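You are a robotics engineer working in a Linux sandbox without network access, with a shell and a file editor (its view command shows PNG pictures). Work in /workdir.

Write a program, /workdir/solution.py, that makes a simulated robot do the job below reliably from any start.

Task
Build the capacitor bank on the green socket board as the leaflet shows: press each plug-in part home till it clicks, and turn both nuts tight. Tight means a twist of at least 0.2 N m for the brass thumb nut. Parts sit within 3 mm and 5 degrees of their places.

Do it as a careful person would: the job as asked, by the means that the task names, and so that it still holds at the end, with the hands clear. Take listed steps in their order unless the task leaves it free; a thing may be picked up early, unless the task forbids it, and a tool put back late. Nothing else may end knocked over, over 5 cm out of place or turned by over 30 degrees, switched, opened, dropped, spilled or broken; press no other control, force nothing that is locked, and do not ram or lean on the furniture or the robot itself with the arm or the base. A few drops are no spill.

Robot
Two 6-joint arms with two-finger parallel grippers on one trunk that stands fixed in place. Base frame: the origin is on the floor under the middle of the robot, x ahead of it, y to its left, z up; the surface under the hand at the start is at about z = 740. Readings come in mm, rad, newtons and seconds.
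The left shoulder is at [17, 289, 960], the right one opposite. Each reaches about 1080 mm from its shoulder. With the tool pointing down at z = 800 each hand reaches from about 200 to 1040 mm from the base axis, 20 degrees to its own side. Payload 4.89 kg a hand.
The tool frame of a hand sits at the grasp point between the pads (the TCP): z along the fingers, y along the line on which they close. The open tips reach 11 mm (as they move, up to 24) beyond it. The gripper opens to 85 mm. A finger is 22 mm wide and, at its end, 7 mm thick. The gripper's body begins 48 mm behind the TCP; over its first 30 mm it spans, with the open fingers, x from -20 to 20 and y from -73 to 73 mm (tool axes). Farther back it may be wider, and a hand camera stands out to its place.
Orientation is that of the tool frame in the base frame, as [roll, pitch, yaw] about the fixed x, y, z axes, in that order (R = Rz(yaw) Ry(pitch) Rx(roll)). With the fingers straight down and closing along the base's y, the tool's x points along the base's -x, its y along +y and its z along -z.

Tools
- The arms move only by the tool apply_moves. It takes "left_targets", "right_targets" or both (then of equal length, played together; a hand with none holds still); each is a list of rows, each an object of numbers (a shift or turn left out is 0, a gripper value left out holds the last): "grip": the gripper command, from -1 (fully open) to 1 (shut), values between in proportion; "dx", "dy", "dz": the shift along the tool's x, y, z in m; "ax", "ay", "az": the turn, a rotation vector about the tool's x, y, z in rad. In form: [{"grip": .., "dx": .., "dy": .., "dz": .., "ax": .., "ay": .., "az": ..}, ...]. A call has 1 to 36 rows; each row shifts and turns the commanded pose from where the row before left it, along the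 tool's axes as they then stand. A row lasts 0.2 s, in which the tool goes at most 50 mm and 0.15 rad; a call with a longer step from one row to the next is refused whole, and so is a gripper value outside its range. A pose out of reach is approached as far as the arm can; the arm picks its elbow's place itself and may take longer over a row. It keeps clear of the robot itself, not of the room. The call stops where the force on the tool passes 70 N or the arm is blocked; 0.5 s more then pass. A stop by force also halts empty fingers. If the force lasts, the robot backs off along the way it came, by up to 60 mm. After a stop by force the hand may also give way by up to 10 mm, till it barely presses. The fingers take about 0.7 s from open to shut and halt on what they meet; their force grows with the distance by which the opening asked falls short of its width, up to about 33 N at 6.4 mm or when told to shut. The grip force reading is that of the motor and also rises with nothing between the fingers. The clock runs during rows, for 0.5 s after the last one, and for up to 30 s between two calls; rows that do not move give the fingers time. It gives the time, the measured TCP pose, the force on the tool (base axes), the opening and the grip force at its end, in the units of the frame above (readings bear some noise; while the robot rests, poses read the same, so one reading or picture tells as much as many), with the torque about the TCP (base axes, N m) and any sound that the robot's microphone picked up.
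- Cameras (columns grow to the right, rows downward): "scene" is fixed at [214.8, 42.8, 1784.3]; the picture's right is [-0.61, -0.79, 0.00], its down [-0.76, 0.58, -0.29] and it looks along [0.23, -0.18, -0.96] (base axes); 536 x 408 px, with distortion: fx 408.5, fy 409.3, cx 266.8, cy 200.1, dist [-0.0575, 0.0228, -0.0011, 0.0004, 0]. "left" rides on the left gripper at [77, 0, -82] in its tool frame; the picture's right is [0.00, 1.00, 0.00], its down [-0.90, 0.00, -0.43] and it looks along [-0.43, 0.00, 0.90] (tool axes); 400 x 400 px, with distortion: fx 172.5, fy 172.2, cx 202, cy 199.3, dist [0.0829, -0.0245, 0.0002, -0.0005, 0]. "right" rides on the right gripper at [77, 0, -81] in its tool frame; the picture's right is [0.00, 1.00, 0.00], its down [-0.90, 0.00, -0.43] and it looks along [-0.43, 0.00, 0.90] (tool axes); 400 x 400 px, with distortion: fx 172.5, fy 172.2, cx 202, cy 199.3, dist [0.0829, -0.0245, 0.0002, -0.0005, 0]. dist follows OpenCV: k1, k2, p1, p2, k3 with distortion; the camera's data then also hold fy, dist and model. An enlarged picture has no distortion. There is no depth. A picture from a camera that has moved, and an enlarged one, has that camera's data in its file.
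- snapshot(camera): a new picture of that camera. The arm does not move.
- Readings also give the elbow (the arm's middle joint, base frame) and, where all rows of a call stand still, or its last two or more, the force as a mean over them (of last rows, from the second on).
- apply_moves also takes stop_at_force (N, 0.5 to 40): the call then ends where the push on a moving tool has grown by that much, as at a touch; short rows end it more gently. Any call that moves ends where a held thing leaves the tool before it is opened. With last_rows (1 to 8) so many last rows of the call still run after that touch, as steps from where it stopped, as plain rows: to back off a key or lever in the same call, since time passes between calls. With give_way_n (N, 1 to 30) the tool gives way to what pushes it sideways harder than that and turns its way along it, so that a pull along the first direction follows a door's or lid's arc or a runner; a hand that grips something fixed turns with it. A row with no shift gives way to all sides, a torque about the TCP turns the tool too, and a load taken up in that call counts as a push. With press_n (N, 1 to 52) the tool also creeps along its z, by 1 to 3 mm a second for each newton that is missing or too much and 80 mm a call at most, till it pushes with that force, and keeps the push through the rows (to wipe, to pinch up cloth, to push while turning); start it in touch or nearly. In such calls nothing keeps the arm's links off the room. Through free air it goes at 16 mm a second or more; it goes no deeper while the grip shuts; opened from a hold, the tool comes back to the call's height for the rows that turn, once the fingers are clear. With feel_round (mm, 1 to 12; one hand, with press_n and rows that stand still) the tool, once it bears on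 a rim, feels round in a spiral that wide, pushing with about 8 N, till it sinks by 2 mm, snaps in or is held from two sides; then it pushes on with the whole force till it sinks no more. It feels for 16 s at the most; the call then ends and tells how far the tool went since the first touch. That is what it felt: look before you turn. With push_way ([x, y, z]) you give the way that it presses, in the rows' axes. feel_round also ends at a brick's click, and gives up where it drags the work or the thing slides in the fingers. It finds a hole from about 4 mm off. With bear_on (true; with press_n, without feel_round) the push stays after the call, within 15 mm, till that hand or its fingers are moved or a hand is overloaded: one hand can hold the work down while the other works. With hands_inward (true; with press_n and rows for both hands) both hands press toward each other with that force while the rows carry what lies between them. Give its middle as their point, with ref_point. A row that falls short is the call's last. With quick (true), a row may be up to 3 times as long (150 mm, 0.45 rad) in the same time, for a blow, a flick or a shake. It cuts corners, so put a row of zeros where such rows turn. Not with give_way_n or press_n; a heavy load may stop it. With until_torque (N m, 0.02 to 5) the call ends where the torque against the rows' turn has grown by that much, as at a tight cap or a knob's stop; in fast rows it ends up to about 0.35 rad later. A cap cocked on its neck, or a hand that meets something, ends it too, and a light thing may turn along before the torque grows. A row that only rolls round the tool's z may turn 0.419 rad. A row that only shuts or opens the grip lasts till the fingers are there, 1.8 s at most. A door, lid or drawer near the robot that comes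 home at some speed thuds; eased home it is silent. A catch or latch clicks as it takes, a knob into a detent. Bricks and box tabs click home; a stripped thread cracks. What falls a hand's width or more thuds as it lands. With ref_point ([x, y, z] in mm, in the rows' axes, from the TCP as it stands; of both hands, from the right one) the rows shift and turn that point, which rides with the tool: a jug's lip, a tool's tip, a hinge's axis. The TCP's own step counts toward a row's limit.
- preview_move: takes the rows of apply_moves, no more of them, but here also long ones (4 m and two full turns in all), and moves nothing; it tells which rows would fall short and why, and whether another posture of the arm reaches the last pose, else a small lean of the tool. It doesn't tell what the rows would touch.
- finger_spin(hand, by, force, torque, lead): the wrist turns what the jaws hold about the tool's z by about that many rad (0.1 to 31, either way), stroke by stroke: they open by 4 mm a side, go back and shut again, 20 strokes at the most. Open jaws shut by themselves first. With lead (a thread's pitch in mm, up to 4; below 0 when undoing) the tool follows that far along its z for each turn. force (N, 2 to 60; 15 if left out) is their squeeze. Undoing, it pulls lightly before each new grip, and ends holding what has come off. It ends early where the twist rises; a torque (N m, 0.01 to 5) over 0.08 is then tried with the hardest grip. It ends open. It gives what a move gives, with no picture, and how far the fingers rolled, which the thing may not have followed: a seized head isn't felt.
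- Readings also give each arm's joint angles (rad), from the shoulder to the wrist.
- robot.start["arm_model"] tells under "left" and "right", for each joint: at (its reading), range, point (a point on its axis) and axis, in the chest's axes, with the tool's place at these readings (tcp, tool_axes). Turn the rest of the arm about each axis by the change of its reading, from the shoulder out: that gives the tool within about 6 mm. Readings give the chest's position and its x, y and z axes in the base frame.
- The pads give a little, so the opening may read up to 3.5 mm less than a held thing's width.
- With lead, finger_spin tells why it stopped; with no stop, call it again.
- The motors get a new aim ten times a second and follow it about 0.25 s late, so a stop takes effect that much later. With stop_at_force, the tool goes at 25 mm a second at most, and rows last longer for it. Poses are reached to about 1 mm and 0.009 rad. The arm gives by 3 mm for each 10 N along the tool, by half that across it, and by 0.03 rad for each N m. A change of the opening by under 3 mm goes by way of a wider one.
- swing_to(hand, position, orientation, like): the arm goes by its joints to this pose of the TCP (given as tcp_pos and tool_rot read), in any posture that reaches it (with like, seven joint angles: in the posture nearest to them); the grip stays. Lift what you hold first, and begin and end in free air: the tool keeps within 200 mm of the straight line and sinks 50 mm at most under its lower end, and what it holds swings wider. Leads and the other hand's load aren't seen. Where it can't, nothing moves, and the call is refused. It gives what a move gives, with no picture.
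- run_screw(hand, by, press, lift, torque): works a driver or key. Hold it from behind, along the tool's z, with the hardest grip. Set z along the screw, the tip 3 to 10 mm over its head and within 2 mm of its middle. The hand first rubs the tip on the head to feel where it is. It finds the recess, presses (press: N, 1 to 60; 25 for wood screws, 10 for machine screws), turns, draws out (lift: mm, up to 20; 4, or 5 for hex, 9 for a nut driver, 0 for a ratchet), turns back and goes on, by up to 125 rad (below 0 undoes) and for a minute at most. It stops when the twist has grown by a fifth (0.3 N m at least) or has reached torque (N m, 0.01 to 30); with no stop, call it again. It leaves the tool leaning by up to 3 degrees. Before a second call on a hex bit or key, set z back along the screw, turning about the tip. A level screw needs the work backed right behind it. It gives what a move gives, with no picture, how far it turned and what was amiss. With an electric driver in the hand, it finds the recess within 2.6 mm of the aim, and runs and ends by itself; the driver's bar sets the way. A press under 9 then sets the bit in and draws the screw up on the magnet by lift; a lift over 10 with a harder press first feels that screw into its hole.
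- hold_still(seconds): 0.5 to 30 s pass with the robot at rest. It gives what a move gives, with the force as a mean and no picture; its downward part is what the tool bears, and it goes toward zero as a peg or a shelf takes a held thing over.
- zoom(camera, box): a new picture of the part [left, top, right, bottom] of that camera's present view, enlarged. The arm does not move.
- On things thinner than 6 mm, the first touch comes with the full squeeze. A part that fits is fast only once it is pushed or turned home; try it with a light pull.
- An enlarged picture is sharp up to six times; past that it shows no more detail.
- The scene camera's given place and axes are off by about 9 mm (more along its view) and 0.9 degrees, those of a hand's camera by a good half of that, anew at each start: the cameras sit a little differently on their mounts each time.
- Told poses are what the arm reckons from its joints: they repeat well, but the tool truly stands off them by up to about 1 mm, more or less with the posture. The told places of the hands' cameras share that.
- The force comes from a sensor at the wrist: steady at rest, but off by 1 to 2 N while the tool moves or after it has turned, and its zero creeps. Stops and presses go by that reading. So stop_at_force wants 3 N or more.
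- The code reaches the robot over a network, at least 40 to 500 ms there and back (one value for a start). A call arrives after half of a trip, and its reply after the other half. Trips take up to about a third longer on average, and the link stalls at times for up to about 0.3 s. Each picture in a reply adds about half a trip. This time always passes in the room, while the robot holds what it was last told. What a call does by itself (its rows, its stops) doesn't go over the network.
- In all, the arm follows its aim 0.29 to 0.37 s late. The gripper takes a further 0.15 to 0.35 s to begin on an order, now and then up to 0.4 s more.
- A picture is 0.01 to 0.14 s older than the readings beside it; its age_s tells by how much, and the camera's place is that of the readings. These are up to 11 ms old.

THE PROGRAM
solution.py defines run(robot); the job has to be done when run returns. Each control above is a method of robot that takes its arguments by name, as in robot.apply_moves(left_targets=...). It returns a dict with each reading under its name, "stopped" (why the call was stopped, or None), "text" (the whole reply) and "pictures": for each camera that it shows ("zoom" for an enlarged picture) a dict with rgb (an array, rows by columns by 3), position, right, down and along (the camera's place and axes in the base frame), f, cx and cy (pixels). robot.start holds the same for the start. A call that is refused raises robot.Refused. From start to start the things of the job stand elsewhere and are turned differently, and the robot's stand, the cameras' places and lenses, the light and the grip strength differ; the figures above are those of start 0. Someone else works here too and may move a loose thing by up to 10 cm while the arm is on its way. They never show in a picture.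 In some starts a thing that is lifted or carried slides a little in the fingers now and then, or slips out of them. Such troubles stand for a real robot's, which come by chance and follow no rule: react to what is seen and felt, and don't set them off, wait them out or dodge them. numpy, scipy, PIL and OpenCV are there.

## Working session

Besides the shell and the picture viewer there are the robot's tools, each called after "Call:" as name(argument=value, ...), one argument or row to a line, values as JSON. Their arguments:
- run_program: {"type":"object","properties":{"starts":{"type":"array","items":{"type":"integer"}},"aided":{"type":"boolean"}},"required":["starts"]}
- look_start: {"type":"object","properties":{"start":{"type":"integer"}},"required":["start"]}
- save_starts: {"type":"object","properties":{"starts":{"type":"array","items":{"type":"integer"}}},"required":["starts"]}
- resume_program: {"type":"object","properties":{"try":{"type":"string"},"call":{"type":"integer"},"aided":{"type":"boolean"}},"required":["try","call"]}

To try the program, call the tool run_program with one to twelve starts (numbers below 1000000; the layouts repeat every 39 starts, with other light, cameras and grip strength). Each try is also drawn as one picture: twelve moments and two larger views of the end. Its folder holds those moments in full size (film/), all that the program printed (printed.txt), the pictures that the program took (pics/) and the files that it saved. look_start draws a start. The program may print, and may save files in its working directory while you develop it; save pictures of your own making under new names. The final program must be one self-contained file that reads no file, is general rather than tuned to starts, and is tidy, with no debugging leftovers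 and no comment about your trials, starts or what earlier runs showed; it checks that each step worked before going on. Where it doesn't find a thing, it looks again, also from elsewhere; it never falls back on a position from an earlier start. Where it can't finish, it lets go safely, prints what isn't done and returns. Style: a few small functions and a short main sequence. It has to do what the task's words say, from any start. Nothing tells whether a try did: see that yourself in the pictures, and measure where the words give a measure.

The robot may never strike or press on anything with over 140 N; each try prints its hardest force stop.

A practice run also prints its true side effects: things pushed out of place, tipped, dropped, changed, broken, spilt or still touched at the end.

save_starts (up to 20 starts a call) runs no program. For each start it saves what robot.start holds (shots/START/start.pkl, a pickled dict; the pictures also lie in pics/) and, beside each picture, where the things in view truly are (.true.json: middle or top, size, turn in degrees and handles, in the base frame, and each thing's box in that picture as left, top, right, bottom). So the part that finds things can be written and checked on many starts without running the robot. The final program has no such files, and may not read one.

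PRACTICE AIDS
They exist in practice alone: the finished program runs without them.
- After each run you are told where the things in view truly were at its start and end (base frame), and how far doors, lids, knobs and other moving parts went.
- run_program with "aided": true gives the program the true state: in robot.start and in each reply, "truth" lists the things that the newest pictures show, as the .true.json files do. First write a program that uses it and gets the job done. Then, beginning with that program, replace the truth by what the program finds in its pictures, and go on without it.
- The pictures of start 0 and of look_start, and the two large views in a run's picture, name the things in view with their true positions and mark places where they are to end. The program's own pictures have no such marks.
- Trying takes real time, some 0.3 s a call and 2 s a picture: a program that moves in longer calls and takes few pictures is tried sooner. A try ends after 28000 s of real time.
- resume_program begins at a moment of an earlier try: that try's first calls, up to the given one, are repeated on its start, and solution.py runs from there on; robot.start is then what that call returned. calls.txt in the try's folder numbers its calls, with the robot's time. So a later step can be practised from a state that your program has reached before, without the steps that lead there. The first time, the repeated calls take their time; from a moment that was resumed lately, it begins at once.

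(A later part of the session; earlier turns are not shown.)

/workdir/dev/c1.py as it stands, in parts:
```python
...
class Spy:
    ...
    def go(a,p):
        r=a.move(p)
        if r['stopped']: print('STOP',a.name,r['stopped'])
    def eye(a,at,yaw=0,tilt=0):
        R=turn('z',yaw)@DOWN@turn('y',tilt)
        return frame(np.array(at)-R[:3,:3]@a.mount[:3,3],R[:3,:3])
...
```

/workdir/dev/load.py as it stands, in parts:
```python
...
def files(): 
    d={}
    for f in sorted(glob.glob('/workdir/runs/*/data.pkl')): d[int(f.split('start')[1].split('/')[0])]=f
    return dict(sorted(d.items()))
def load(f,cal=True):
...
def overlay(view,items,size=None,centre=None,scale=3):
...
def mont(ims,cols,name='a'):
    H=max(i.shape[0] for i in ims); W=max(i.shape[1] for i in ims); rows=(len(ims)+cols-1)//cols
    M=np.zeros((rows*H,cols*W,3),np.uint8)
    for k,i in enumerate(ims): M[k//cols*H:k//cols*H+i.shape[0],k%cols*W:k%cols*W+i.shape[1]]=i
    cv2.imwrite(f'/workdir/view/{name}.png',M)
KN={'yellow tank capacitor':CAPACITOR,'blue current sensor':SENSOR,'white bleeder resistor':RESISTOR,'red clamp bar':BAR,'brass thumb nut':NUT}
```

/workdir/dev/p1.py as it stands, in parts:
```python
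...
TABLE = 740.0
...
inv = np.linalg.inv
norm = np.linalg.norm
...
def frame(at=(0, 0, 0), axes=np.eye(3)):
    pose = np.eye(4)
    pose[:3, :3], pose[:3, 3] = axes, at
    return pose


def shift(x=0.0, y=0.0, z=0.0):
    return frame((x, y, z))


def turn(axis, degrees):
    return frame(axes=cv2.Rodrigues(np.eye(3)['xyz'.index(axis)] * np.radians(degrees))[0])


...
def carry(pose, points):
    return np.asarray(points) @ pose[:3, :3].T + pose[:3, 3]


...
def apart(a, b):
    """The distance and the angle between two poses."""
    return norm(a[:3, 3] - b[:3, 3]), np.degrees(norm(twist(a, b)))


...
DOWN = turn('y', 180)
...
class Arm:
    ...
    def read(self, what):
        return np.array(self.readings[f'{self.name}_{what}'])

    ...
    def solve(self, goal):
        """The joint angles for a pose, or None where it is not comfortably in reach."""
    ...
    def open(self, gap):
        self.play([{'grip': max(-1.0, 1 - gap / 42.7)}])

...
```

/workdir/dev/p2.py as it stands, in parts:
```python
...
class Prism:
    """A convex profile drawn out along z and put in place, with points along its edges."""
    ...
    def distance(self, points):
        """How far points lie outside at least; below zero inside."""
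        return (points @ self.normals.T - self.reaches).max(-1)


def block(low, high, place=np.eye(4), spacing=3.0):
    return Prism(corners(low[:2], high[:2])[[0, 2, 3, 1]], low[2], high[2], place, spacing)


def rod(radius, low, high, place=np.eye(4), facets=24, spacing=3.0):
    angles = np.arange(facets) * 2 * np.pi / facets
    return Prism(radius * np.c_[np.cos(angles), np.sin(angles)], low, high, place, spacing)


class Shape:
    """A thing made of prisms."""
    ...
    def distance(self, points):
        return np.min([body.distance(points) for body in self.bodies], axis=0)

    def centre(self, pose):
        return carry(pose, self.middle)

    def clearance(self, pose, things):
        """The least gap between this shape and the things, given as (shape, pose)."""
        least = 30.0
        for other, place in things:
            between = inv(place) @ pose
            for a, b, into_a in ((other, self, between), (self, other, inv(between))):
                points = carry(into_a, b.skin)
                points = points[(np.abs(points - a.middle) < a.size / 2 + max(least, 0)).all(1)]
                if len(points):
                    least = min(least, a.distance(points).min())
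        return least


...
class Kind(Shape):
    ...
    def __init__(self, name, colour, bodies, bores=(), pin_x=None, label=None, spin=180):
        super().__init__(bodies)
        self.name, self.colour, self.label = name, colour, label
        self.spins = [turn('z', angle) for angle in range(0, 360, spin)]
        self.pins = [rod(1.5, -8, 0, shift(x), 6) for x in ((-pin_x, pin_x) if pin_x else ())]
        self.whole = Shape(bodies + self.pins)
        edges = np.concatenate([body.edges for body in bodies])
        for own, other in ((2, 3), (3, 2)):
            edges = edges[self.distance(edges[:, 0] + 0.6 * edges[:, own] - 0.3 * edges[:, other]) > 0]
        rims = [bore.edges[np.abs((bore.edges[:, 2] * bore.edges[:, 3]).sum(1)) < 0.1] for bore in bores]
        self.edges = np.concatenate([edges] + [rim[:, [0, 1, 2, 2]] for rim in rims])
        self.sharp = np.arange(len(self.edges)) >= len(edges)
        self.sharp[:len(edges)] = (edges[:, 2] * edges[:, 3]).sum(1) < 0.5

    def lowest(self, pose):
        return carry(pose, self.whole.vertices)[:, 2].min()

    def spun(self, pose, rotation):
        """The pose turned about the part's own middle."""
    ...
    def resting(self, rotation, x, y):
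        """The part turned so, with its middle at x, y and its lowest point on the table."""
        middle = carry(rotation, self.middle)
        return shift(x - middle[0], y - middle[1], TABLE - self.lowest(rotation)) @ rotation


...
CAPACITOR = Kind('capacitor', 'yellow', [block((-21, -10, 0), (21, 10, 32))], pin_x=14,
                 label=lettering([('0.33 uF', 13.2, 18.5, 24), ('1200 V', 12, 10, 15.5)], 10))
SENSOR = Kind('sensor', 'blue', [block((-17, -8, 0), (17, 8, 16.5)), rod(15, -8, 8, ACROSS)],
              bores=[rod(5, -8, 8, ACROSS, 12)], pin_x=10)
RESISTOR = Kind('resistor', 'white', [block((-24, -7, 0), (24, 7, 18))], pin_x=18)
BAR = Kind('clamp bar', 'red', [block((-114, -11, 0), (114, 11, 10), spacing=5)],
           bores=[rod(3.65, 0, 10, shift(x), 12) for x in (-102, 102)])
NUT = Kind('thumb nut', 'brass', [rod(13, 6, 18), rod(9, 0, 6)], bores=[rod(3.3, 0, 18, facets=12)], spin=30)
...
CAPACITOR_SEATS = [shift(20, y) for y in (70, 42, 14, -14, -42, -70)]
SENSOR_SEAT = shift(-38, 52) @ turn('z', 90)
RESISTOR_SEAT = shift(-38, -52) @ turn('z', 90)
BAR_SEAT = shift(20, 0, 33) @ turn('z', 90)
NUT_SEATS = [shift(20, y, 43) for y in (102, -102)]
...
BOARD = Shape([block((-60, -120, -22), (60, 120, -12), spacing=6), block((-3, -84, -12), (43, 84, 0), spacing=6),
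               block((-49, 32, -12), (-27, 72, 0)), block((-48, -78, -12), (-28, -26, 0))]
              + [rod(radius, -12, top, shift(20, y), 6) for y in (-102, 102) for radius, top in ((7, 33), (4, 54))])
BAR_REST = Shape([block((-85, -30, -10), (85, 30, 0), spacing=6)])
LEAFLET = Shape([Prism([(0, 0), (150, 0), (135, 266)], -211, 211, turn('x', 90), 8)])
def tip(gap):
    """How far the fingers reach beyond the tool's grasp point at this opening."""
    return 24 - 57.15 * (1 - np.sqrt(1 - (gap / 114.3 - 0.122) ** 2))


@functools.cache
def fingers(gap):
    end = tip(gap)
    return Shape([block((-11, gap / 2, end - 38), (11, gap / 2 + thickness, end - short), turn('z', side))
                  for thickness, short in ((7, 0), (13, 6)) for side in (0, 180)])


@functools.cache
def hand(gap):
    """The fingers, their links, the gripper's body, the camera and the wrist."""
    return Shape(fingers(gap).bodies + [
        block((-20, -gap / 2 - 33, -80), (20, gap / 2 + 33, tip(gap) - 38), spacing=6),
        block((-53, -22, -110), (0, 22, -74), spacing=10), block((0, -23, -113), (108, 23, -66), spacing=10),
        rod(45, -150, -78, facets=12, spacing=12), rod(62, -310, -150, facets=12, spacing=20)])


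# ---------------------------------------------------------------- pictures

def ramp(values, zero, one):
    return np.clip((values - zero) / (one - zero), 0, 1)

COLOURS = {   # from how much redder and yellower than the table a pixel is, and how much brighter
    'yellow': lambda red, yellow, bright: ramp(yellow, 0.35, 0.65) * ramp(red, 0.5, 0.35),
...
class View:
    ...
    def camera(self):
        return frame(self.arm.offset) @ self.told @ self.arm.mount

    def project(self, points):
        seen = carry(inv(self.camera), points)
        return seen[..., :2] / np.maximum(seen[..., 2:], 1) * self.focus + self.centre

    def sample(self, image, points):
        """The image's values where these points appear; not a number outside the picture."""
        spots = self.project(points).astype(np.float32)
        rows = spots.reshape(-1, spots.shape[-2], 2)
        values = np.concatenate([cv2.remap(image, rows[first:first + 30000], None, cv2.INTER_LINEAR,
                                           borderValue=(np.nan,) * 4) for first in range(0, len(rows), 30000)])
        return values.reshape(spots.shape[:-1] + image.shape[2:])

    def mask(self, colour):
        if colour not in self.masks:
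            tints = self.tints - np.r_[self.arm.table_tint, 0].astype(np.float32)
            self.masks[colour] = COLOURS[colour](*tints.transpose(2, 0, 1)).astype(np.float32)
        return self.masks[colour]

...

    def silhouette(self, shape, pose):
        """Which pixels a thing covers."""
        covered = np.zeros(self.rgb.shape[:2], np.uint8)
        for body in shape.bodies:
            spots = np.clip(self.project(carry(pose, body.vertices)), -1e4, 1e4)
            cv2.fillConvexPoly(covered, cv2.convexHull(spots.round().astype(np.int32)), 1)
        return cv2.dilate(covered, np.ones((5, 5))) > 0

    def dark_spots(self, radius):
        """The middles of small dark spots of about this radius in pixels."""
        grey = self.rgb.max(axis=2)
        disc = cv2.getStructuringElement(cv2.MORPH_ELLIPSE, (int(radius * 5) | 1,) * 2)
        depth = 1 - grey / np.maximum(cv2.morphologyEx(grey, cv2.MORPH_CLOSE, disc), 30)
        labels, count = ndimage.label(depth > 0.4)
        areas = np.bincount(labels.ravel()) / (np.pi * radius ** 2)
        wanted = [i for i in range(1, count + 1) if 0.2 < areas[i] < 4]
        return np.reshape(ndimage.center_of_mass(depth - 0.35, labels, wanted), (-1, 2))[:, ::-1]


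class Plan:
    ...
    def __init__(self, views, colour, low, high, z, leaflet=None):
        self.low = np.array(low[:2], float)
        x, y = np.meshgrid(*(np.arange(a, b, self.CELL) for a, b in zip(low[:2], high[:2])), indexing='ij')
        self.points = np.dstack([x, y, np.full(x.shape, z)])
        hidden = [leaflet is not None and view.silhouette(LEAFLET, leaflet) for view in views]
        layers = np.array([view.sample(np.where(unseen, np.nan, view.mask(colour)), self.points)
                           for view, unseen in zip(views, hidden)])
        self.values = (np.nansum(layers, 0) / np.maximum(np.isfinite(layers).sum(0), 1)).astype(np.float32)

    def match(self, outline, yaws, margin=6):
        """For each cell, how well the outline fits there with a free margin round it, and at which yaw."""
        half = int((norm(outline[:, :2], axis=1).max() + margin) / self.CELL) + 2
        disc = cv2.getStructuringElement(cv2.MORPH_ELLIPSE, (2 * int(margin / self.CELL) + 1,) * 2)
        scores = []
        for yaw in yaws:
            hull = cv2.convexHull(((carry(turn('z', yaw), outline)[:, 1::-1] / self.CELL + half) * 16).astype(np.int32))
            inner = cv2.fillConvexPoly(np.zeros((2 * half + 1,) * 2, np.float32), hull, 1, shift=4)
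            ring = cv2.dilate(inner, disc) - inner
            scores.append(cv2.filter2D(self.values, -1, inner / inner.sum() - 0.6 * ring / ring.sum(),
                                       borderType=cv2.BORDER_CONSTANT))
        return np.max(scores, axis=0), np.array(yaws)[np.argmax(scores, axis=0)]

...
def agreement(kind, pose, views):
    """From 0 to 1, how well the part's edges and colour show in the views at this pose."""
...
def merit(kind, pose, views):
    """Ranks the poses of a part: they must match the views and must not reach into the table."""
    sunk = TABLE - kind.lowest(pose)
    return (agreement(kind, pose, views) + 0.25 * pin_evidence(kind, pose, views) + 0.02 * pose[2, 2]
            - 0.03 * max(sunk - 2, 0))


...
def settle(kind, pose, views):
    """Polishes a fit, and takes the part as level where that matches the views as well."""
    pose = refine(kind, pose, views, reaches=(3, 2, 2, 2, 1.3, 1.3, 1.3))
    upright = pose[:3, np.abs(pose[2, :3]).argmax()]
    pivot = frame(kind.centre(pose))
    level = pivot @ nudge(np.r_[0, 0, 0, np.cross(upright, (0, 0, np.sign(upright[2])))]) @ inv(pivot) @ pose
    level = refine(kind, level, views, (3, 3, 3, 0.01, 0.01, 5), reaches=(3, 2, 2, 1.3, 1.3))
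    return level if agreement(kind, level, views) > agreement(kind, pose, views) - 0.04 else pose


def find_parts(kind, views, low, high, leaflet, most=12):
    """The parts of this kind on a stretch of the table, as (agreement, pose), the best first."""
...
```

```bash
cd /workdir; python - <<'E'
s=open('dev/p2.py').read()
a=s.index('@functools.cache\ndef fingers'); b=s.index('# ---------------------------------------------------------------- pictures')
s=s[:a]+'''@functools.cache
def fingers(width, play=0):
    """The room that the fingers take up as they close on this width from so far off each side."""
    end = tip(width)
    return Shape([block((-11, width / 2, end - 38), (11, width / 2 + play + thickness, end - short), turn('z', side))
                  for thickness, short in ((7, 0), (13, 6)) for side in (0, 180)])


@functools.cache
def hand(width, play):
    """The fingers, their links, the gripper's body, the camera and the wrist."""
    half = width / 2 + play + 33
    return Shape(fingers(width, play).bodies + [
        block((-20, -half, -80), (20, half, tip(width) - 38), spacing=6),
        block((-53, -22, -110), (0, 22, -74), spacing=10), block((0, -23, -113), (108, 23, -66), spacing=10),
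        rod(45, -150, -78, facets=12, spacing=12), rod(62, -310, -150, facets=12, spacing=20)])


'''+s[b:]
s=s.replace('''    def lowest(self, pose):
        return carry(pose, self.whole.vertices)[:, 2].min()

''','')
s=s.replace('''    def clearance(''','''    def lowest(self, pose):
        return carry(pose, self.vertices)[:, 2].min()

    def clearance(''')
s=s.replace("TABLE - self.lowest(rotation))","TABLE - self.whole.lowest(rotation))").replace("TABLE - kind.lowest(pose)","TABLE - kind.whole.lowest(pose)")
s=s.replace('''    def silhouette(self, shape, pose):
        """Which pixels a thing covers."""
        covered = np.zeros(self.rgb.shape[:2], np.uint8)
        for body in shape.bodies:
            spots = np.clip(self.project(carry(pose, body.vertices)), -1e4, 1e4)
            cv2.fillConvexPoly(covered, cv2.convexHull(spots.round().astype(np.int32)), 1)
        return cv2.dilate(covered, np.ones((5, 5))) > 0
''','''    def silhouette(self, points):
        """Which pixels a convex thing with these corners covers."""
        hull = cv2.convexHull(np.clip(self.project(points), -1e4, 1e4).round().astype(np.int32))
        covered = cv2.fillConvexPoly(np.zeros(self.rgb.shape[:2], np.uint8), hull, 1)
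        return cv2.dilate(covered, np.ones((5, 5))) > 0

    def floor(self, things):
        """For each pixel, how high the thing that it shows may be; the line of sight is free above that."""
        heights = np.full(self.rgb.shape[:2], TABLE + 75, np.float32)
        for colour, height in (('yellow', 22), ('pink', 16), ('green', 11), ('table', 0)):
            heights[self.mask(colour) > 0.5] = TABLE + height
        for shape, pose in things:
            for body in shape.bodies:
                points = carry(pose, body.vertices)
                covered = self.silhouette(points)
                heights[covered] = np.minimum(heights[covered], TABLE if shape is LEAFLET else points[:, 2].max())
        pixel = (self.camera[2, 3] - TABLE) / self.focus
        return cv2.dilate(cv2.erode(heights, disc(3 / pixel)), disc(4 / pixel))
''')
s=s.replace("view.silhouette(LEAFLET, leaflet)","view.silhouette(carry(leaflet, LEAFLET.vertices))")
s=s.replace('''COLOURS = {''','''def disc(radius):
    return cv2.getStructuringElement(cv2.MORPH_ELLIPSE, (2 * round(radius) + 1,) * 2)


COLOURS = {''')
s=s.replace('''        disc = cv2.getStructuringElement(cv2.MORPH_ELLIPSE, (int(radius * 5) | 1,) * 2)
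        depth = 1 - grey / np.maximum(cv2.morphologyEx(grey, cv2.MORPH_CLOSE, disc), 30)''','''        depth = 1 - grey / np.maximum(cv2.morphologyEx(grey, cv2.MORPH_CLOSE, disc(2.5 * radius)), 30)''')
s=s.replace('''        disc = cv2.getStructuringElement(cv2.MORPH_ELLIPSE, (2 * int(margin / self.CELL) + 1,) * 2)\n''','')
s=s.replace("cv2.dilate(inner, disc) - inner","cv2.dilate(inner, disc(margin / self.CELL)) - inner")
s=s.replace("    return level if agreement(kind, level, views) > agreement(kind, pose, views) - 0.04 else pose",
"    as_good = agreement(kind, level, views) > agreement(kind, pose, views) - 0.04\n    return level if as_good or apart(level, pose)[1] < 9 else pose")
open('dev/p2.py','w').write(s)
E
cat > dev/p3.py <<'E'


# ---------------------------------------------------------------- planning grips

PAD = np.array([(x, 0, -z) for x in range(-10, 11, 2) for z in range(1, 37, 2)], float)
APPROACH = 35


class Grip:
    """A way to hold a part: the tool's pose in the part's frame. The firmer the hold, the lower its cost."""

    def __init__(self, kind, pose):
        self.kind, self.pose = kind, pose
        self.width = round(kind.size[np.abs(pose[:3, 1]).argmax()])
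        self.lean = np.degrees(np.arccos(np.clip(-pose[2, 2], -1, 1)))
        pads = PAD + (0, 0, tip(self.width))
        touching = np.all([kind.distance(carry(pose, pads + (0, side * (self.width / 2 - 0.6), 0))) < 0
                           for side in (-1, 1)], axis=0)
        part = carry(inv(pose), np.r_[[kind.middle], kind.whole.vertices])
        self.area, self.off_centre, depth = 4 * touching.sum(), abs(part[0, 0]), tip(self.width) - part[:, 2].min()
        self.cost = np.inf
        if self.area > 60 and depth < 36:
            self.cost = 200 / self.area + norm(pads[touching].mean(0) - part[0]) / 25 + depth / 100

    @functools.cached_property
    def seating_cost(self):
        """How ill this grip suits putting the part in its place."""
        most_lean, most_off = (4, 2) if self.kind is NUT else (22, 40 if self.kind is BAR else 9)
        if self.lean > most_lean or self.off_centre > most_off or self.kind is CAPACITOR and self.width < 40:
            return np.inf
        return self.cost + self.lean / 20 + self.off_centre / 8


@functools.cache
def grips(kind):
    """All the usable ways to hold a part of this kind."""
    closings = [turn('z', 90), np.eye(4), turn('x', 90)]
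    if kind is NUT:
        closings = kind.spins[:6] + closings[2:]
    found = []
    for closing, angle in itertools.product(closings, range(0, 360, 15)):
        axes = frame(kind.middle) @ closing @ turn('y', angle)
        width = kind.size[np.abs(axes[:3, 1]).argmax()]
        for across, depth in itertools.product((0, -8, 8, -15, 15), (-9, -6, -3, 0, 3, 5, 7, 10, 13)):
            pose = axes @ shift(across, 0, depth - tip(min(width, 80)))
            if width < 60 and Grip(kind, pose).cost < np.inf and (
                    not kind.pins or fingers(round(width), 7).clearance(pose, [(kind.pin_shape, np.eye(4))]) > 2):
                found += [Grip(kind, pose), Grip(kind, pose @ turn('z', 180))]
    return found


def sweep(tool):
    """Poses along the last stretch of a hand's way to a part."""
    return [tool @ shift(z=-back) for back in (0, APPROACH / 2, APPROACH)]


@functools.cache
def can_share(giving, taking):
    """Whether two hands can hold a part together, and come and go."""
    angle = np.degrees(np.arccos(np.clip(giving.pose[:3, 2] @ taking.pose[:3, 2], -1, 1)))
    pairs = [(giving.pose, pose) for pose in sweep(taking.pose)] + [(sweep(giving.pose)[1], taking.pose)]
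    return 55 < angle < 155 and all(
        model(giving.width, 5).clearance(one, [(model(taking.width, 5), other)]) > 3
        for model in (fingers, hand) for one, other in pairs)


def meeting(giver, giving, taker, taking):
    """Where to hold a part so that both arms reach it with these grips, or None."""
    a, b = giving.pose[:3, 2], taking.pose[:3, 2]
    across, down = (a - b) / norm(a - b), (a + b) / norm(a + b)
    axes = np.diag((giver.side, -giver.side, -1)) @ np.array([np.cross(across, down), across, down])
    for yaw, roll in itertools.product((0, 30, -30), (0, 20, -20)):
        pose = shift(430) @ turn('z', yaw) @ turn('x', roll) @ frame(axes=axes) @ frame(-giving.kind.middle)
        lowest = min(giving.kind.whole.lowest(pose), *(hand(grip.width, 7).lowest(pose @ grip.pose)
                                                       for grip in (giving, taking)))
        pose = shift(z=FREE_AIR - lowest) @ pose
        if all(arm.solve(pose @ grip.pose @ shift(z=-back)) is not None
               for arm, grip in ((giver, giving), (taker, taking)) for back in (0, 90)):
            return pose
    return None


class Planner:
    """Chooses the grips that bring a part from the table to one seat."""

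    def __init__(self, arms, kind, seat, fixed):
        self.arms, self.kind, self.seat, self.fixed = arms, kind, seat, fixed
        self.finals = sorted((grip for grip in grips(kind) if grip.seating_cost < np.inf and grip.off_centre < 1),
                             key=lambda grip: grip.seating_cost)
        self.seated = functools.cache(self.seated)

    def other(self, arm):
        return self.arms[arm is self.arms[0]]

    def seated(self, arm, grip):
        """The tool's pose when the part, held so, is in its seat; None where that cannot be."""
        if grip.seating_cost < np.inf:
            tools = [self.seat @ spin @ grip.pose for spin in self.kind.spins]
            for tool in sorted(tools, key=lambda tool: apart(tool, DOWN)[1]):
                if hand(grip.width, 4).clearance(tool, self.fixed) > 3 and arm.solve(tool) is not None:
                    return tool
        return None

    def handover(self, arm, grip):
        """The best grip for the other hand to take the part with, and where; None if there is none."""
        taker = self.other(arm)
        for final in self.finals:
            if can_share(grip, final) and self.seated(taker, final) is not None:
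                pose = meeting(arm, grip, taker, final)
                if pose is not None:
                    return final, pose
        return None

    def onward_cost(self, arm, grip):
        if self.seated(arm, grip) is not None:
            return grip.seating_cost
        plan = self.handover(arm, grip)
        return 1 + plan[0].seating_cost if plan else np.inf

    def pick(self, pose, others, views):
        """The best arm, grip and play of the fingers for lifting a part, or None if it is hemmed in."""
        kind, things = self.kind, self.fixed + others
        floors = [view.floor(things + [(kind.whole, pose)]) for view in views]

        def in_the_clear(shape, tool):
            points = carry(tool, shape.skin)
            points = points[(points[:, 2] < TABLE + 77) & (kind.distance(carry(inv(pose), points)) > 3.5)]
            return not len(points) or np.any([view.sample(floor, points) < points[:, 2] - 1
                                              for view, floor in zip(views, floors)], axis=0).all()

        if kind.whole.clearance(shift(z=8) @ pose, others) < -2:
            return None
        options = []
        for grip in grips(kind):
            tool = pose @ grip.pose
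            if tool[2, 2] < -0.75 and fingers(grip.width, 4).lowest(tool) > TABLE + 2:
                cost = grip.cost + np.arccos(min(-tool[2, 2], 1)) * 2.5 + apart(tool, DOWN)[1] / 600
                onward = min(grip.seating_cost, 1 + self.finals[0].seating_cost)
                options += [(cost + extra, onward, grip, play, margin)
                            for extra, play, margin in ((0, 7, 5), (0.5, 5, 3), (1.2, 3.5, 1.2))]
        best, least = None, np.inf
        for cost, onward, grip, play, margin in sorted(options, key=lambda option: option[0] + option[1]):
            if cost + onward > least:
                break
            tool, shape = pose @ grip.pose, hand(grip.width, play)
            if not all(in_the_clear(shape, at) and shape.clearance(at, things) > margin for at in sweep(tool)):
                continue
            for arm in self.arms:
                total = cost + max(0, -arm.side * tool[1, 3]) / 300
                if total + onward < least and all(arm.solve(at) is not None for at in (tool, shift(z=110) @ tool)):
                    total += self.onward_cost(arm, grip)
                    if total < least:
                        best, least = (arm, grip, play), total
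        self.least = least
        return best
E
sed -i 's/^TRAVEL = .*/FREE_AIR = TABLE + 88/' dev/p1.py
sed -i 's/^        self.whole = Shape(bodies + self.pins)/        self.whole, self.pin_shape = Shape(bodies + self.pins), self.pins and Shape(self.pins)/' dev/p2.py
cat > dev/t4.py <<'E'
exec(open('/workdir/dev/load.py').read())
sel=[int(a) for a in sys.argv[1:]]
for k in KN.values():
    t=time.time(); g=grips(k); print(k.name,len(g),'%.1f'%(time.time()-t),end='; ')
print()
SE={CAPACITOR:CAPACITOR_SEATS[2],SENSOR:SENSOR_SEAT,RESISTOR:RESISTOR_SEAT,BAR:BAR_SEAT,NUT:NUT_SEATS[0]}
def desc(g):
    m=carry(inv(g.pose),g.kind.middle); return 'w%d lean%.0f u%.0f d%.0f a%d'%(g.width,g.lean,m[0],tip(g.width)-m[2],g.area)
for s,f in files().items():
    if sel and s not in sel: continue
    D=load(f); P=[e for e in D['log'] if e['tag']=='part']; parts=[]; b=D['board']
    for e,e2 in zip(P[::2],P[1::2]):
        t=e['part']; kind=KN[t['name']]; c=np.array(t['centre']); V=[e['view'],e2['view']]; r=140 if kind is BAR else 60
        F=find_parts(kind,V,c-r,c+r,D['leaflet'],most=3)
        parts.append((kind,min(F,key=lambda x:norm(kind.centre(x[1])-c))[1],V))
    fixed=[(BOARD,b),(LEAFLET,D['leaflet'])]+[(BAR_REST,p) for k,p,V in parts if k is BAR]
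    out=[]
    for kind in KN.values():
        todo=[p for p in parts if p[0] is kind]; seats={CAPACITOR:CAPACITOR_SEATS,NUT:NUT_SEATS}.get(kind,[SE[kind]])
        for seat in seats:
            pl=Planner(D['arms'],kind,b@seat,fixed); res=[]
            free=lambda p:kind.whole.clearance(p[1],[(q[0].whole,q[1]) for q in parts if q is not p])
            for p in sorted(todo,key=lambda p:-free(p)):
                t0=time.time(); r=pl.pick(p[1],[(q[0].whole,q[1]) for q in parts if q is not p],p[2])
                if r:
                    arm,g,play=r; h=None if pl.seated(arm,g) is not None else pl.handover(arm,g)
                    tool=p[1]@g.pose; tilt=np.degrees(np.arccos(min(1,-tool[2,2])))
                    if sel or play<7 or tilt>10 or (h and g.width not in(42,34)) or time.time()-t0>5: print(s,kind.name,kind.centre(p[1]).round(),arm.name[0],desc(g),'tilt%.0f play%.0f'%(tilt,play),'->',desc(h[0]) if h else 'direct','c%.1f t%.1f'%(pl.least,time.time()-t0))
                    todo=[q for q in todo if q is not p]; parts=[q for q in parts if q is not p]; break
                print(s,kind.name,kind.centre(p[1]).round(),'BLOCKED t%.1f'%(time.time()-t0))
            fixed=fixed+[(kind,b@seat)]
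E
python dev/t4.py 0 13
```

```text
capacitor 4024 1.1; sensor 2992 1.1; resistor 3028 0.9; clamp bar 384 0.2; thumb nut 4140 1.6; 
0 capacitor [753. 136. 749.] l w42 lean90 u15 d0 a120 tilt0 play4 -> w42 lean0 u0 d0 a292 c5.6 t1.4
0 capacitor [491. 129. 749.] l w42 lean90 u-15 d7 a192 tilt0 play7 -> w42 lean0 u0 d0 a292 c3.8 t0.8
0 capacitor [660.  76. 757.] l w42 lean60 u-15 d7 a164 tilt3 play7 -> w42 lean0 u0 d-6 a180 c4.7 t1.1
0 capacitor [433. -38. 749.] r w42 lean90 u15 d7 a192 tilt0 play7 -> w42 lean0 u0 d0 a292 c3.9 t0.8
0 capacitor [442.  58. 749.] l w32 lean90 u0 d-3 a132 tilt0 play7 -> w42 lean0 u0 d0 a292 c4.1 t0.1
0 capacitor [408.  16. 750.] l w32 lean90 u0 d-3 a132 tilt0 play7 -> w42 lean0 u0 d0 a292 c4.1 t0.1
0 sensor [ 786. -477.  748.] r w34 lean105 u8 d-0 a168 tilt15 play5 -> w16 lean0 u0 d13 a628 c4.7 t0.1
0 resistor [ 512. -412.  758.] r w14 lean0 u0 d5 a308 tilt0 play7 -> direct c1.9 t0.2
0 clamp bar [ 540. -152.  755.] r w22 lean0 u-0 d0 a88 tilt0 play5 -> direct c5.5 t0.5
0 thumb nut [ 459. -151.  748.] r w26 lean0 u0 d3 a72 tilt0 play7 -> direct c6.0 t0.1
0 thumb nut [ 569. -384.  750.] r w26 lean0 u0 d3 a72 tilt0 play7 -> direct c6.0 t0.1
13 capacitor [606. 345. 750.] l w42 lean90 u-8 d7 a288 tilt0 play7 -> w42 lean0 u0 d-9 a108 c4.5 t1.3
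13 capacitor [545. 258. 771.] l w42 lean0 u0 d7 a396 tilt0 play7 -> direct c1.9 t0.1
13 capacitor [711. 269. 751.] l w42 lean90 u15 d7 a192 tilt0 play7 -> w42 lean0 u0 d0 a292 c3.8 t0.5
13 capacitor [730. 357. 750.] l w32 lean90 u0 d-3 a132 tilt0 play7 -> w42 lean0 u0 d0 a292 c4.0 t0.7
13 capacitor [446. 296. 750.] l w42 lean90 u-15 d7 a192 tilt0 play7 -> w42 lean0 u0 d0 a292 c3.9 t0.7
13 capacitor [441. 244. 749.] l w32 lean90 u0 d-3 a132 tilt0 play7 -> w42 lean0 u0 d0 a292 c4.1 t0.3
13 sensor [ 576. -280.  748.] r w34 lean90 u-8 d5 a192 tilt0 play7 -> w16 lean0 u0 d13 a628 c3.3 t0.1
13 resistor [ 808. -189.  759.] r w48 lean15 u-0 d-3 a84 tilt15 play5 -> direct c7.4 t0.7
13 clamp bar [431.  53. 755.] l w22 lean0 u0 d0 a88 tilt0 play7 -> direct c4.9 t0.3
13 thumb nut [ 498. -142.  751.] r w26 lean0 u0 d3 a72 tilt0 play7 -> direct c6.1 t0.1
13 thumb nut [ 419. -203.  750.] r w26 lean0 u0 d3 a72 tilt0 play7 -> direct c6.0 t0.1
```

```bash
cd /workdir; python - <<'E'
s=open('dev/p3.py').read()
s=s.replace("for z in range(1, 37, 2)]","for z in range(3, 37, 2)]").replace("self.area > 60","self.area > 40")
s=s.replace('''            if not all(in_the_clear(shape, at) and shape.clearance(at, things) > margin for at in sweep(tool)):
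''','''            if not all(in_the_clear(shape, at) and shape.clearance(shift(z=margin - 1) @ at, things) > margin
                       for at in sweep(tool)):
''')
open('dev/p3.py','w').write(s)
E
python dev/t4.py | cut -c1-150
```

```text
capacitor 3984 1.1; sensor 3028 1.1; resistor 3220 1.0; clamp bar 360 0.2; thumb nut 5028 1.6; 
0 capacitor [753. 136. 749.] l w42 lean75 u-15 d5 a136 tilt15 play7 -> w42 lean0 u0 d-3 a180 c5.7 t1.0
0 capacitor [442.  58. 749.] l w32 lean90 u0 d-3 a88 tilt0 play7 -> w42 lean0 u0 d0 a256 c5.0 t0.2
0 capacitor [408.  16. 750.] l w32 lean90 u0 d-3 a88 tilt0 play7 -> w42 lean0 u0 d0 a256 c5.0 t0.1
0 sensor [ 786. -477.  748.] r w34 lean105 u8 d-0 a136 tilt15 play5 -> w16 lean0 u0 d13 a584 c5.1 t0.1
5 capacitor [776. 251. 750.] l w32 lean90 u0 d-3 a88 tilt0 play7 -> w42 lean0 u0 d0 a256 c5.0 t0.2
5 capacitor [726. 138. 755.] l w42 lean75 u15 d3 a112 tilt10 play7 -> w42 lean0 u0 d-3 a180 c5.5 t1.9
5 capacitor [552. 303. 748.] l w32 lean90 u0 d-3 a88 tilt0 play7 -> w42 lean0 u0 d0 a256 c5.0 t0.1
5 sensor [744.  43. 748.] BLOCKED t0.2
6 capacitor [849. 244. 750.] BLOCKED t0.4
6 capacitor [849. 244. 750.] BLOCKED t0.4
6 capacitor [788. -75. 750.] r w42 lean90 u-15 d5 a144 tilt0 play5 -> w42 lean0 u0 d0 a256 c4.9 t0.4
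6 capacitor [849. 244. 750.] BLOCKED t0.4
6 capacitor [474. -56. 749.] r w32 lean90 u0 d-3 a88 tilt0 play7 -> w42 lean0 u0 d0 a256 c4.9 t0.1
6 capacitor [849. 244. 750.] BLOCKED t0.4
6 resistor [ 670. -180.  761.] r w14 lean0 u0 d5 a264 tilt13 play7 -> direct c2.7 t0.1
7 capacitor [836. 318. 750.] BLOCKED t0.2
7 capacitor [837. 272. 749.] BLOCKED t0.2
7 capacitor [836. 318. 750.] BLOCKED t0.2
7 capacitor [837. 272. 749.] BLOCKED t0.2
7 sensor [836. -83. 750.] r w34 lean105 u8 d-0 a136 tilt15 play5 -> w16 lean0 u0 d13 a584 c5.1 t0.2
8 capacitor [786.  63. 749.] l w42 lean90 u15 d3 a120 tilt0 play4 -> w42 lean0 u0 d0 a256 c5.8 t0.3
8 capacitor [819. 188. 750.] l w32 lean90 u0 d-3 a88 tilt0 play7 -> w42 lean0 u0 d0 a256 c5.0 t0.1
8 capacitor [600.  78. 750.] l w32 lean90 u0 d-3 a88 tilt0 play7 -> w42 lean0 u0 d0 a256 c5.1 t0.2
10 capacitor [772. 217. 750.] l w42 lean90 u-15 d0 a96 tilt0 play4 -> w42 lean0 u0 d0 a256 c6.3 t0.3
12 capacitor [392. 132. 749.] l w42 lean90 u15 d7 a168 tilt0 play5 -> w42 lean0 u0 d0 a256 c4.7 t0.9
12 capacitor [775.  94. 751.] l w32 lean90 u0 d-3 a88 tilt0 play7 -> w42 lean0 u0 d0 a256 c5.0 t0.3
12 capacitor [648.  85. 751.] BLOCKED t0.2
12 capacitor [648.  85. 751.] BLOCKED t0.2
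13 capacitor [441. 244. 749.] l w32 lean90 u0 d-3 a88 tilt0 play7 -> w42 lean0 u0 d0 a256 c5.0 t0.4
13 resistor [ 808. -189.  759.] r w48 lean15 u-0 d-3 a52 tilt15 play5 -> direct c10.5 t0.6
14 capacitor [754. -52. 751.] r w32 lean90 u0 d-3 a88 tilt0 play7 -> w42 lean0 u0 d0 a256 c4.9 t0.3
14 capacitor [632. 145. 758.] BLOCKED t0.7
14 capacitor [591. 159. 770.] l w42 lean0 u0 d-6 a144 tilt0 play4 -> direct c5.3 t4.6
14 capacitor [632. 145. 758.] BLOCKED t1.1
15 capacitor [556. 164. 749.] l w42 lean90 u-15 d3 a120 tilt0 play5 -> w42 lean0 u0 d0 a256 c5.2 t0.6
15 capacitor [768. 232. 749.] l w32 lean90 u-8 d-3 a60 tilt30 play4 -> w42 lean0 u0 d0 a256 c8.8 t0.4
15 capacitor [801. 258. 757.] BLOCKED t1.0
17 capacitor [698. 243. 749.] l w32 lean90 u0 d-3 a88 tilt0 play7 -> w42 lean0 u0 d0 a256 c4.9 t0.6
17 capacitor [378. 150. 749.] l w32 lean90 u0 d-3 a88 tilt0 play7 -> w42 lean0 u0 d0 a256 c4.9 t0.2
18 capacitor [795. 315. 749.] l w32 lean90 u0 d-3 a88 tilt0 play7 -> w42 lean0 u0 d0 a256 c4.9 t0.4
18 capacitor [474.  41. 750.] l w32 lean90 u0 d-3 a88 tilt0 play7 -> w42 lean0 u0 d0 a256 c4.9 t0.4
18 capacitor [520. 344. 750.] l w32 lean90 u0 d-3 a88 tilt0 play7 -> w42 lean0 u0 d0 a256 c5.0 t0.1
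23 capacitor [737. 168. 750.] l w32 lean90 u0 d-3 a88 tilt0 play7 -> w42 lean0 u0 d0 a256 c5.0 t0.3
24 capacitor [783. 237. 756.] l w42 lean75 u15 d0 a76 tilt15 play5 -> w42 lean0 u0 d-3 a180 c7.1 t0.8
24 capacitor [680. 256. 768.] l w42 lean0 u0 d0 a256 tilt13 play7 -> direct c3.3 t0.1
24 capacitor [684. 186. 756.] BLOCKED t0.6
29 capacitor [713. 172. 751.] l w42 lean90 u15 d7 a168 tilt0 play5 -> w42 lean0 u0 d0 a256 c4.6 t0.3
29 capacitor [757. 231. 750.] l w42 lean90 u-15 d7 a168 tilt0 play4 -> w42 lean0 u0 d0 a256 c5.3 t0.7
30 capacitor [773. 299. 748.] l w32 lean90 u0 d-3 a88 tilt0 play7 -> w42 lean0 u0 d0 a256 c4.9 t0.6
30 capacitor [618. 290. 750.] l w42 lean75 u-15 d5 a136 tilt15 play7 -> w42 lean0 u0 d-3 a180 c5.4 t1.2
36 capacitor [627. 147. 756.] l w42 lean45 u-15 d5 a84 tilt13 play5 -> w42 lean15 u0 d-6 a140 c8.1 t0.9
36 capacitor [742.  69. 749.] l w42 lean90 u15 d5 a144 tilt0 play5 -> w42 lean0 u0 d0 a256 c4.8 t0.5
36 capacitor [748. -52. 750.] r w32 lean90 u0 d-3 a88 tilt0 play7 -> w42 lean0 u0 d0 a256 c4.9 t0.4
36 capacitor [489. -92. 750.] r w32 lean90 u0 d-3 a88 tilt0 play7 -> w42 lean0 u0 d0 a256 c5.0 t0.2
36 capacitor [454.  47. 750.] l w32 lean90 u0 d-3 a88 tilt0 play7 -> w42 lean0 u0 d0 a256 c4.9 t0.5
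```

```bash
cd /workdir; cat > dev/t5.py <<'E'
exec(open('/workdir/dev/load.py').read())
F=files(); ims=[]
for s,xy in eval(sys.argv[1]):
    D=load(F[s]); P=[e for e in D['log'] if e['tag']=='part']; b=D['board']; parts=[]
    for e,e2 in zip(P[::2],P[1::2]):
        t=e['part']; kind=KN[t['name']]; c=np.array(t['centre']); V=[e['view'],e2['view']]; r=140 if kind is BAR else 60
        if norm(c[:2]-xy)>130: continue
        Fd=find_parts(kind,V,c-r,c+r,D['leaflet'],most=3)
        parts.append((kind,min(Fd,key=lambda x:norm(kind.centre(x[1])-c))[1],V))
    k,p,V=min(parts,key=lambda q:norm(q[0].centre(q[1])[:2]-xy))
    things=[(BOARD,b),(LEAFLET,D['leaflet'])]+[(q[0].whole,q[1]) for q in parts]
    for v in V:
        im=cv2.resize(overlay(v,[(k,p)],scale=1),(260,260),interpolation=cv2.INTER_AREA); cv2.putText(im,str(s),(3,14),0,.5,(0,0,255),1)
        fl=cv2.applyColorMap(((v.floor(things)-740)*3.3).clip(0,255).astype(np.uint8),cv2.COLORMAP_JET)
        ims+=[im,cv2.resize(fl,(260,260))]
mont(ims,8)
E
python dev/t5.py "[(5,(744,43)),(6,(849,244)),(7,(836,318)),(12,(648,85)),(14,(632,145)),(15,(801,258)),(24,(684,186)),(13,(808,-189))]"
```

```text
(no output)
```

View /workdir/view/a.png

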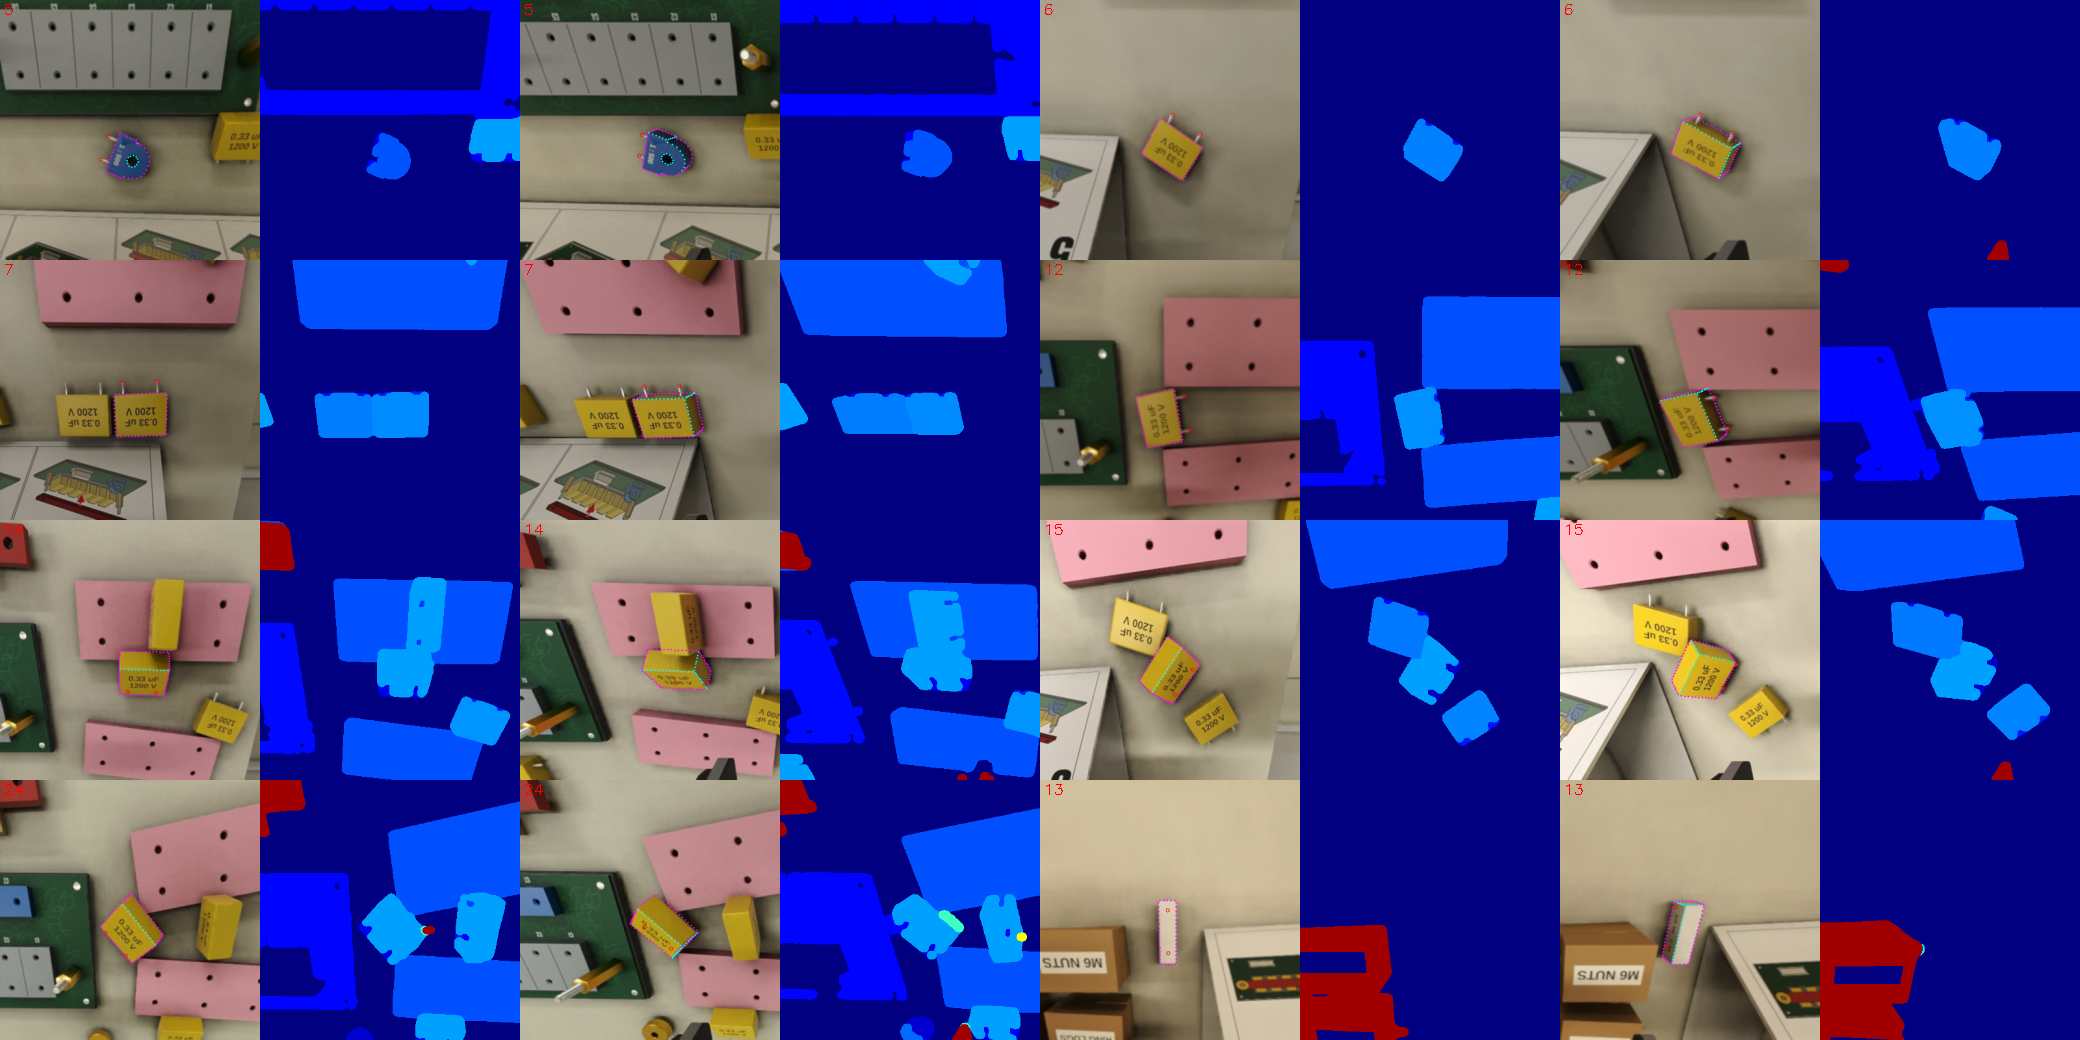

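```bash
cd /workdir; python - <<'E'
s=open('dev/p2.py').read()
a=s.index("    half = width / 2 + play + 33"); b=s.index("        block((-53, -22")
s=s[:a]+'''    half, end = width / 2 + play, tip(width)
    links = np.array([(half + 13, end - 35), (half + 31.5, end - 45), (68, -62), (68, -93)])
    links = cv2.convexHull(np.r_[links, links * (-1, 1)].astype(np.float32))[:, 0]
    return Shape(fingers(width, play).bodies + [
        Prism(links, -14, 14, turn('z', 90) @ turn('x', 90), 6),
        block((-20, -half - 13, -80), (20, half + 13, end - 38), spacing=6),
'''+s[b:]
open('dev/p2.py','w').write(s)
s=open('dev/p3.py').read()
s=s.replace("return 1 + plan[0].seating_cost if plan else np.inf","return 1 + plan[0].seating_cost if plan else LAYING_ASIDE")
s=s.replace("APPROACH = 35\n","APPROACH = 35\nLAYING_ASIDE = 6\n")
open('dev/p3.py','w').write(s)
s=open('dev/t4.py').read()
s=s.replace("if q is not p],p[2])","if q is not p],p[2]+D['V']('survey'))").replace("desc(h[0]) if h else 'direct'","desc(h[0]) if h else 'direct' if pl.seated(arm,g) is not None else 'ASIDE'")
s=s.replace("play<7 or tilt>10 or (h and g.width not in(42,34)) or time.time()-t0>5","play<5 or tilt>20 or pl.least>5.6 and kind is not NUT or time.time()-t0>5")
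open('dev/t4.py','w').write(s)
E
python dev/t4.py | cut -c1-150
```

```text
capacitor 3984 1.0; sensor 3028 1.0; resistor 3220 0.8; clamp bar 360 0.2; thumb nut 5028 1.5; 
0 capacitor [753. 136. 749.] l w42 lean90 u15 d7 a168 tilt0 play4 -> w42 lean0 u0 d0 a256 c5.3 t2.3
0 sensor [ 786. -477.  748.] r w34 lean105 u0 d3 a124 tilt15 play4 -> w16 lean0 u0 d13 a584 c5.8 t0.2
0 clamp bar [ 540. -152.  755.] r w22 lean0 u0 d3 a132 tilt0 play7 -> ASIDE c7.8 t1.0
5 sensor [744.  43. 748.] l w34 lean75 u-8 d3 a108 tilt15 play4 -> w16 lean0 u0 d13 a584 c6.1 t0.2
5 clamp bar [538.   4. 754.] l w22 lean0 u-0 d3 a132 tilt0 play7 -> ASIDE c7.8 t1.0
6 capacitor [849. 244. 750.] BLOCKED t0.9
6 capacitor [849. 244. 750.] BLOCKED t0.9
6 capacitor [849. 244. 750.] BLOCKED t0.9
6 capacitor [849. 244. 750.] BLOCKED t0.9
6 clamp bar [532.  11. 755.] l w22 lean0 u0 d3 a132 tilt0 play7 -> ASIDE c7.8 t1.0
7 capacitor [836. 318. 750.] BLOCKED t0.5
7 capacitor [837. 272. 749.] BLOCKED t0.5
7 capacitor [836. 318. 750.] BLOCKED t0.5
7 capacitor [837. 272. 749.] BLOCKED t0.5
7 clamp bar [591.  71. 755.] l w22 lean0 u0 d3 a132 tilt0 play7 -> ASIDE c7.8 t1.0
8 capacitor [786.  63. 749.] l w42 lean90 u15 d3 a120 tilt0 play4 -> w42 lean0 u0 d0 a256 c5.8 t0.5
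8 clamp bar [581. -89. 756.] r w22 lean0 u-0 d3 a132 tilt0 play7 -> ASIDE c7.8 t1.0
10 clamp bar [491. -21. 755.] r w22 lean0 u-0 d3 a132 tilt0 play7 -> ASIDE c7.8 t1.0
12 capacitor [648.  85. 751.] l w32 lean90 u8 d0 a108 tilt30 play5 -> w42 lean0 u0 d-3 a180 c6.8 t0.5
12 clamp bar [517. -77. 755.] r w22 lean0 u0 d3 a132 tilt0 play7 -> ASIDE c7.8 t0.9
13 capacitor [606. 345. 750.] l w42 lean90 u-8 d7 a252 tilt0 play7 -> w42 lean0 u0 d-9 a72 c5.6 t2.4
13 resistor [ 808. -189.  759.] r w48 lean15 u-0 d-3 a52 tilt15 play5 -> direct c10.5 t1.3
13 clamp bar [431.  53. 755.] l w22 lean0 u-0 d3 a132 tilt0 play7 -> ASIDE c7.8 t0.8
14 capacitor [632. 145. 758.] l w42 lean60 u-15 d7 a140 tilt14 play5 -> w42 lean0 u0 d-6 a144 c6.4 t1.3
14 clamp bar [538. -58. 755.] r w22 lean0 u0 d3 a132 tilt0 play7 -> ASIDE c7.8 t0.9
15 capacitor [768. 232. 749.] l w32 lean90 u-8 d-3 a60 tilt30 play4 -> w42 lean0 u0 d-3 a180 c9.1 t0.9
15 capacitor [801. 258. 757.] l w42 lean60 u-15 d5 a116 tilt18 play7 -> w42 lean0 u0 d-6 a144 c6.3 t1.9
15 clamp bar [540. -15. 755.] r w22 lean0 u0 d3 a132 tilt0 play7 -> ASIDE c7.8 t0.9
17 clamp bar [493. -84. 754.] r w22 lean0 u0 d3 a132 tilt0 play7 -> ASIDE c7.8 t0.9
18 clamp bar [541.  54. 755.] l w22 lean0 u-0 d3 a132 tilt0 play7 -> ASIDE c7.8 t0.9
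23 clamp bar [469. -84. 755.] r w22 lean0 u0 d3 a132 tilt0 play7 -> ASIDE c7.8 t0.8
24 capacitor [783. 237. 756.] l w42 lean60 u15 d3 a88 tilt1 play7 -> w42 lean15 u0 d-3 a204 c6.2 t0.9
24 capacitor [684. 186. 756.] l w42 lean60 u0 d-3 a140 tilt3 play7 -> ASIDE c8.2 t1.2
24 clamp bar [593.   5. 755.] l w22 lean0 u-0 d3 a132 tilt0 play7 -> ASIDE c7.8 t0.9
29 clamp bar [492. -13. 756.] r w22 lean0 u-0 d3 a132 tilt0 play7 -> ASIDE c7.8 t1.0
30 clamp bar [439. -26. 755.] r w22 lean0 u-0 d3 a132 tilt0 play7 -> ASIDE c7.8 t0.8
36 clamp bar [544. -22. 754.] r w22 lean0 u-0 d3 a132 tilt0 play7 -> ASIDE c7.8 t0.9
```

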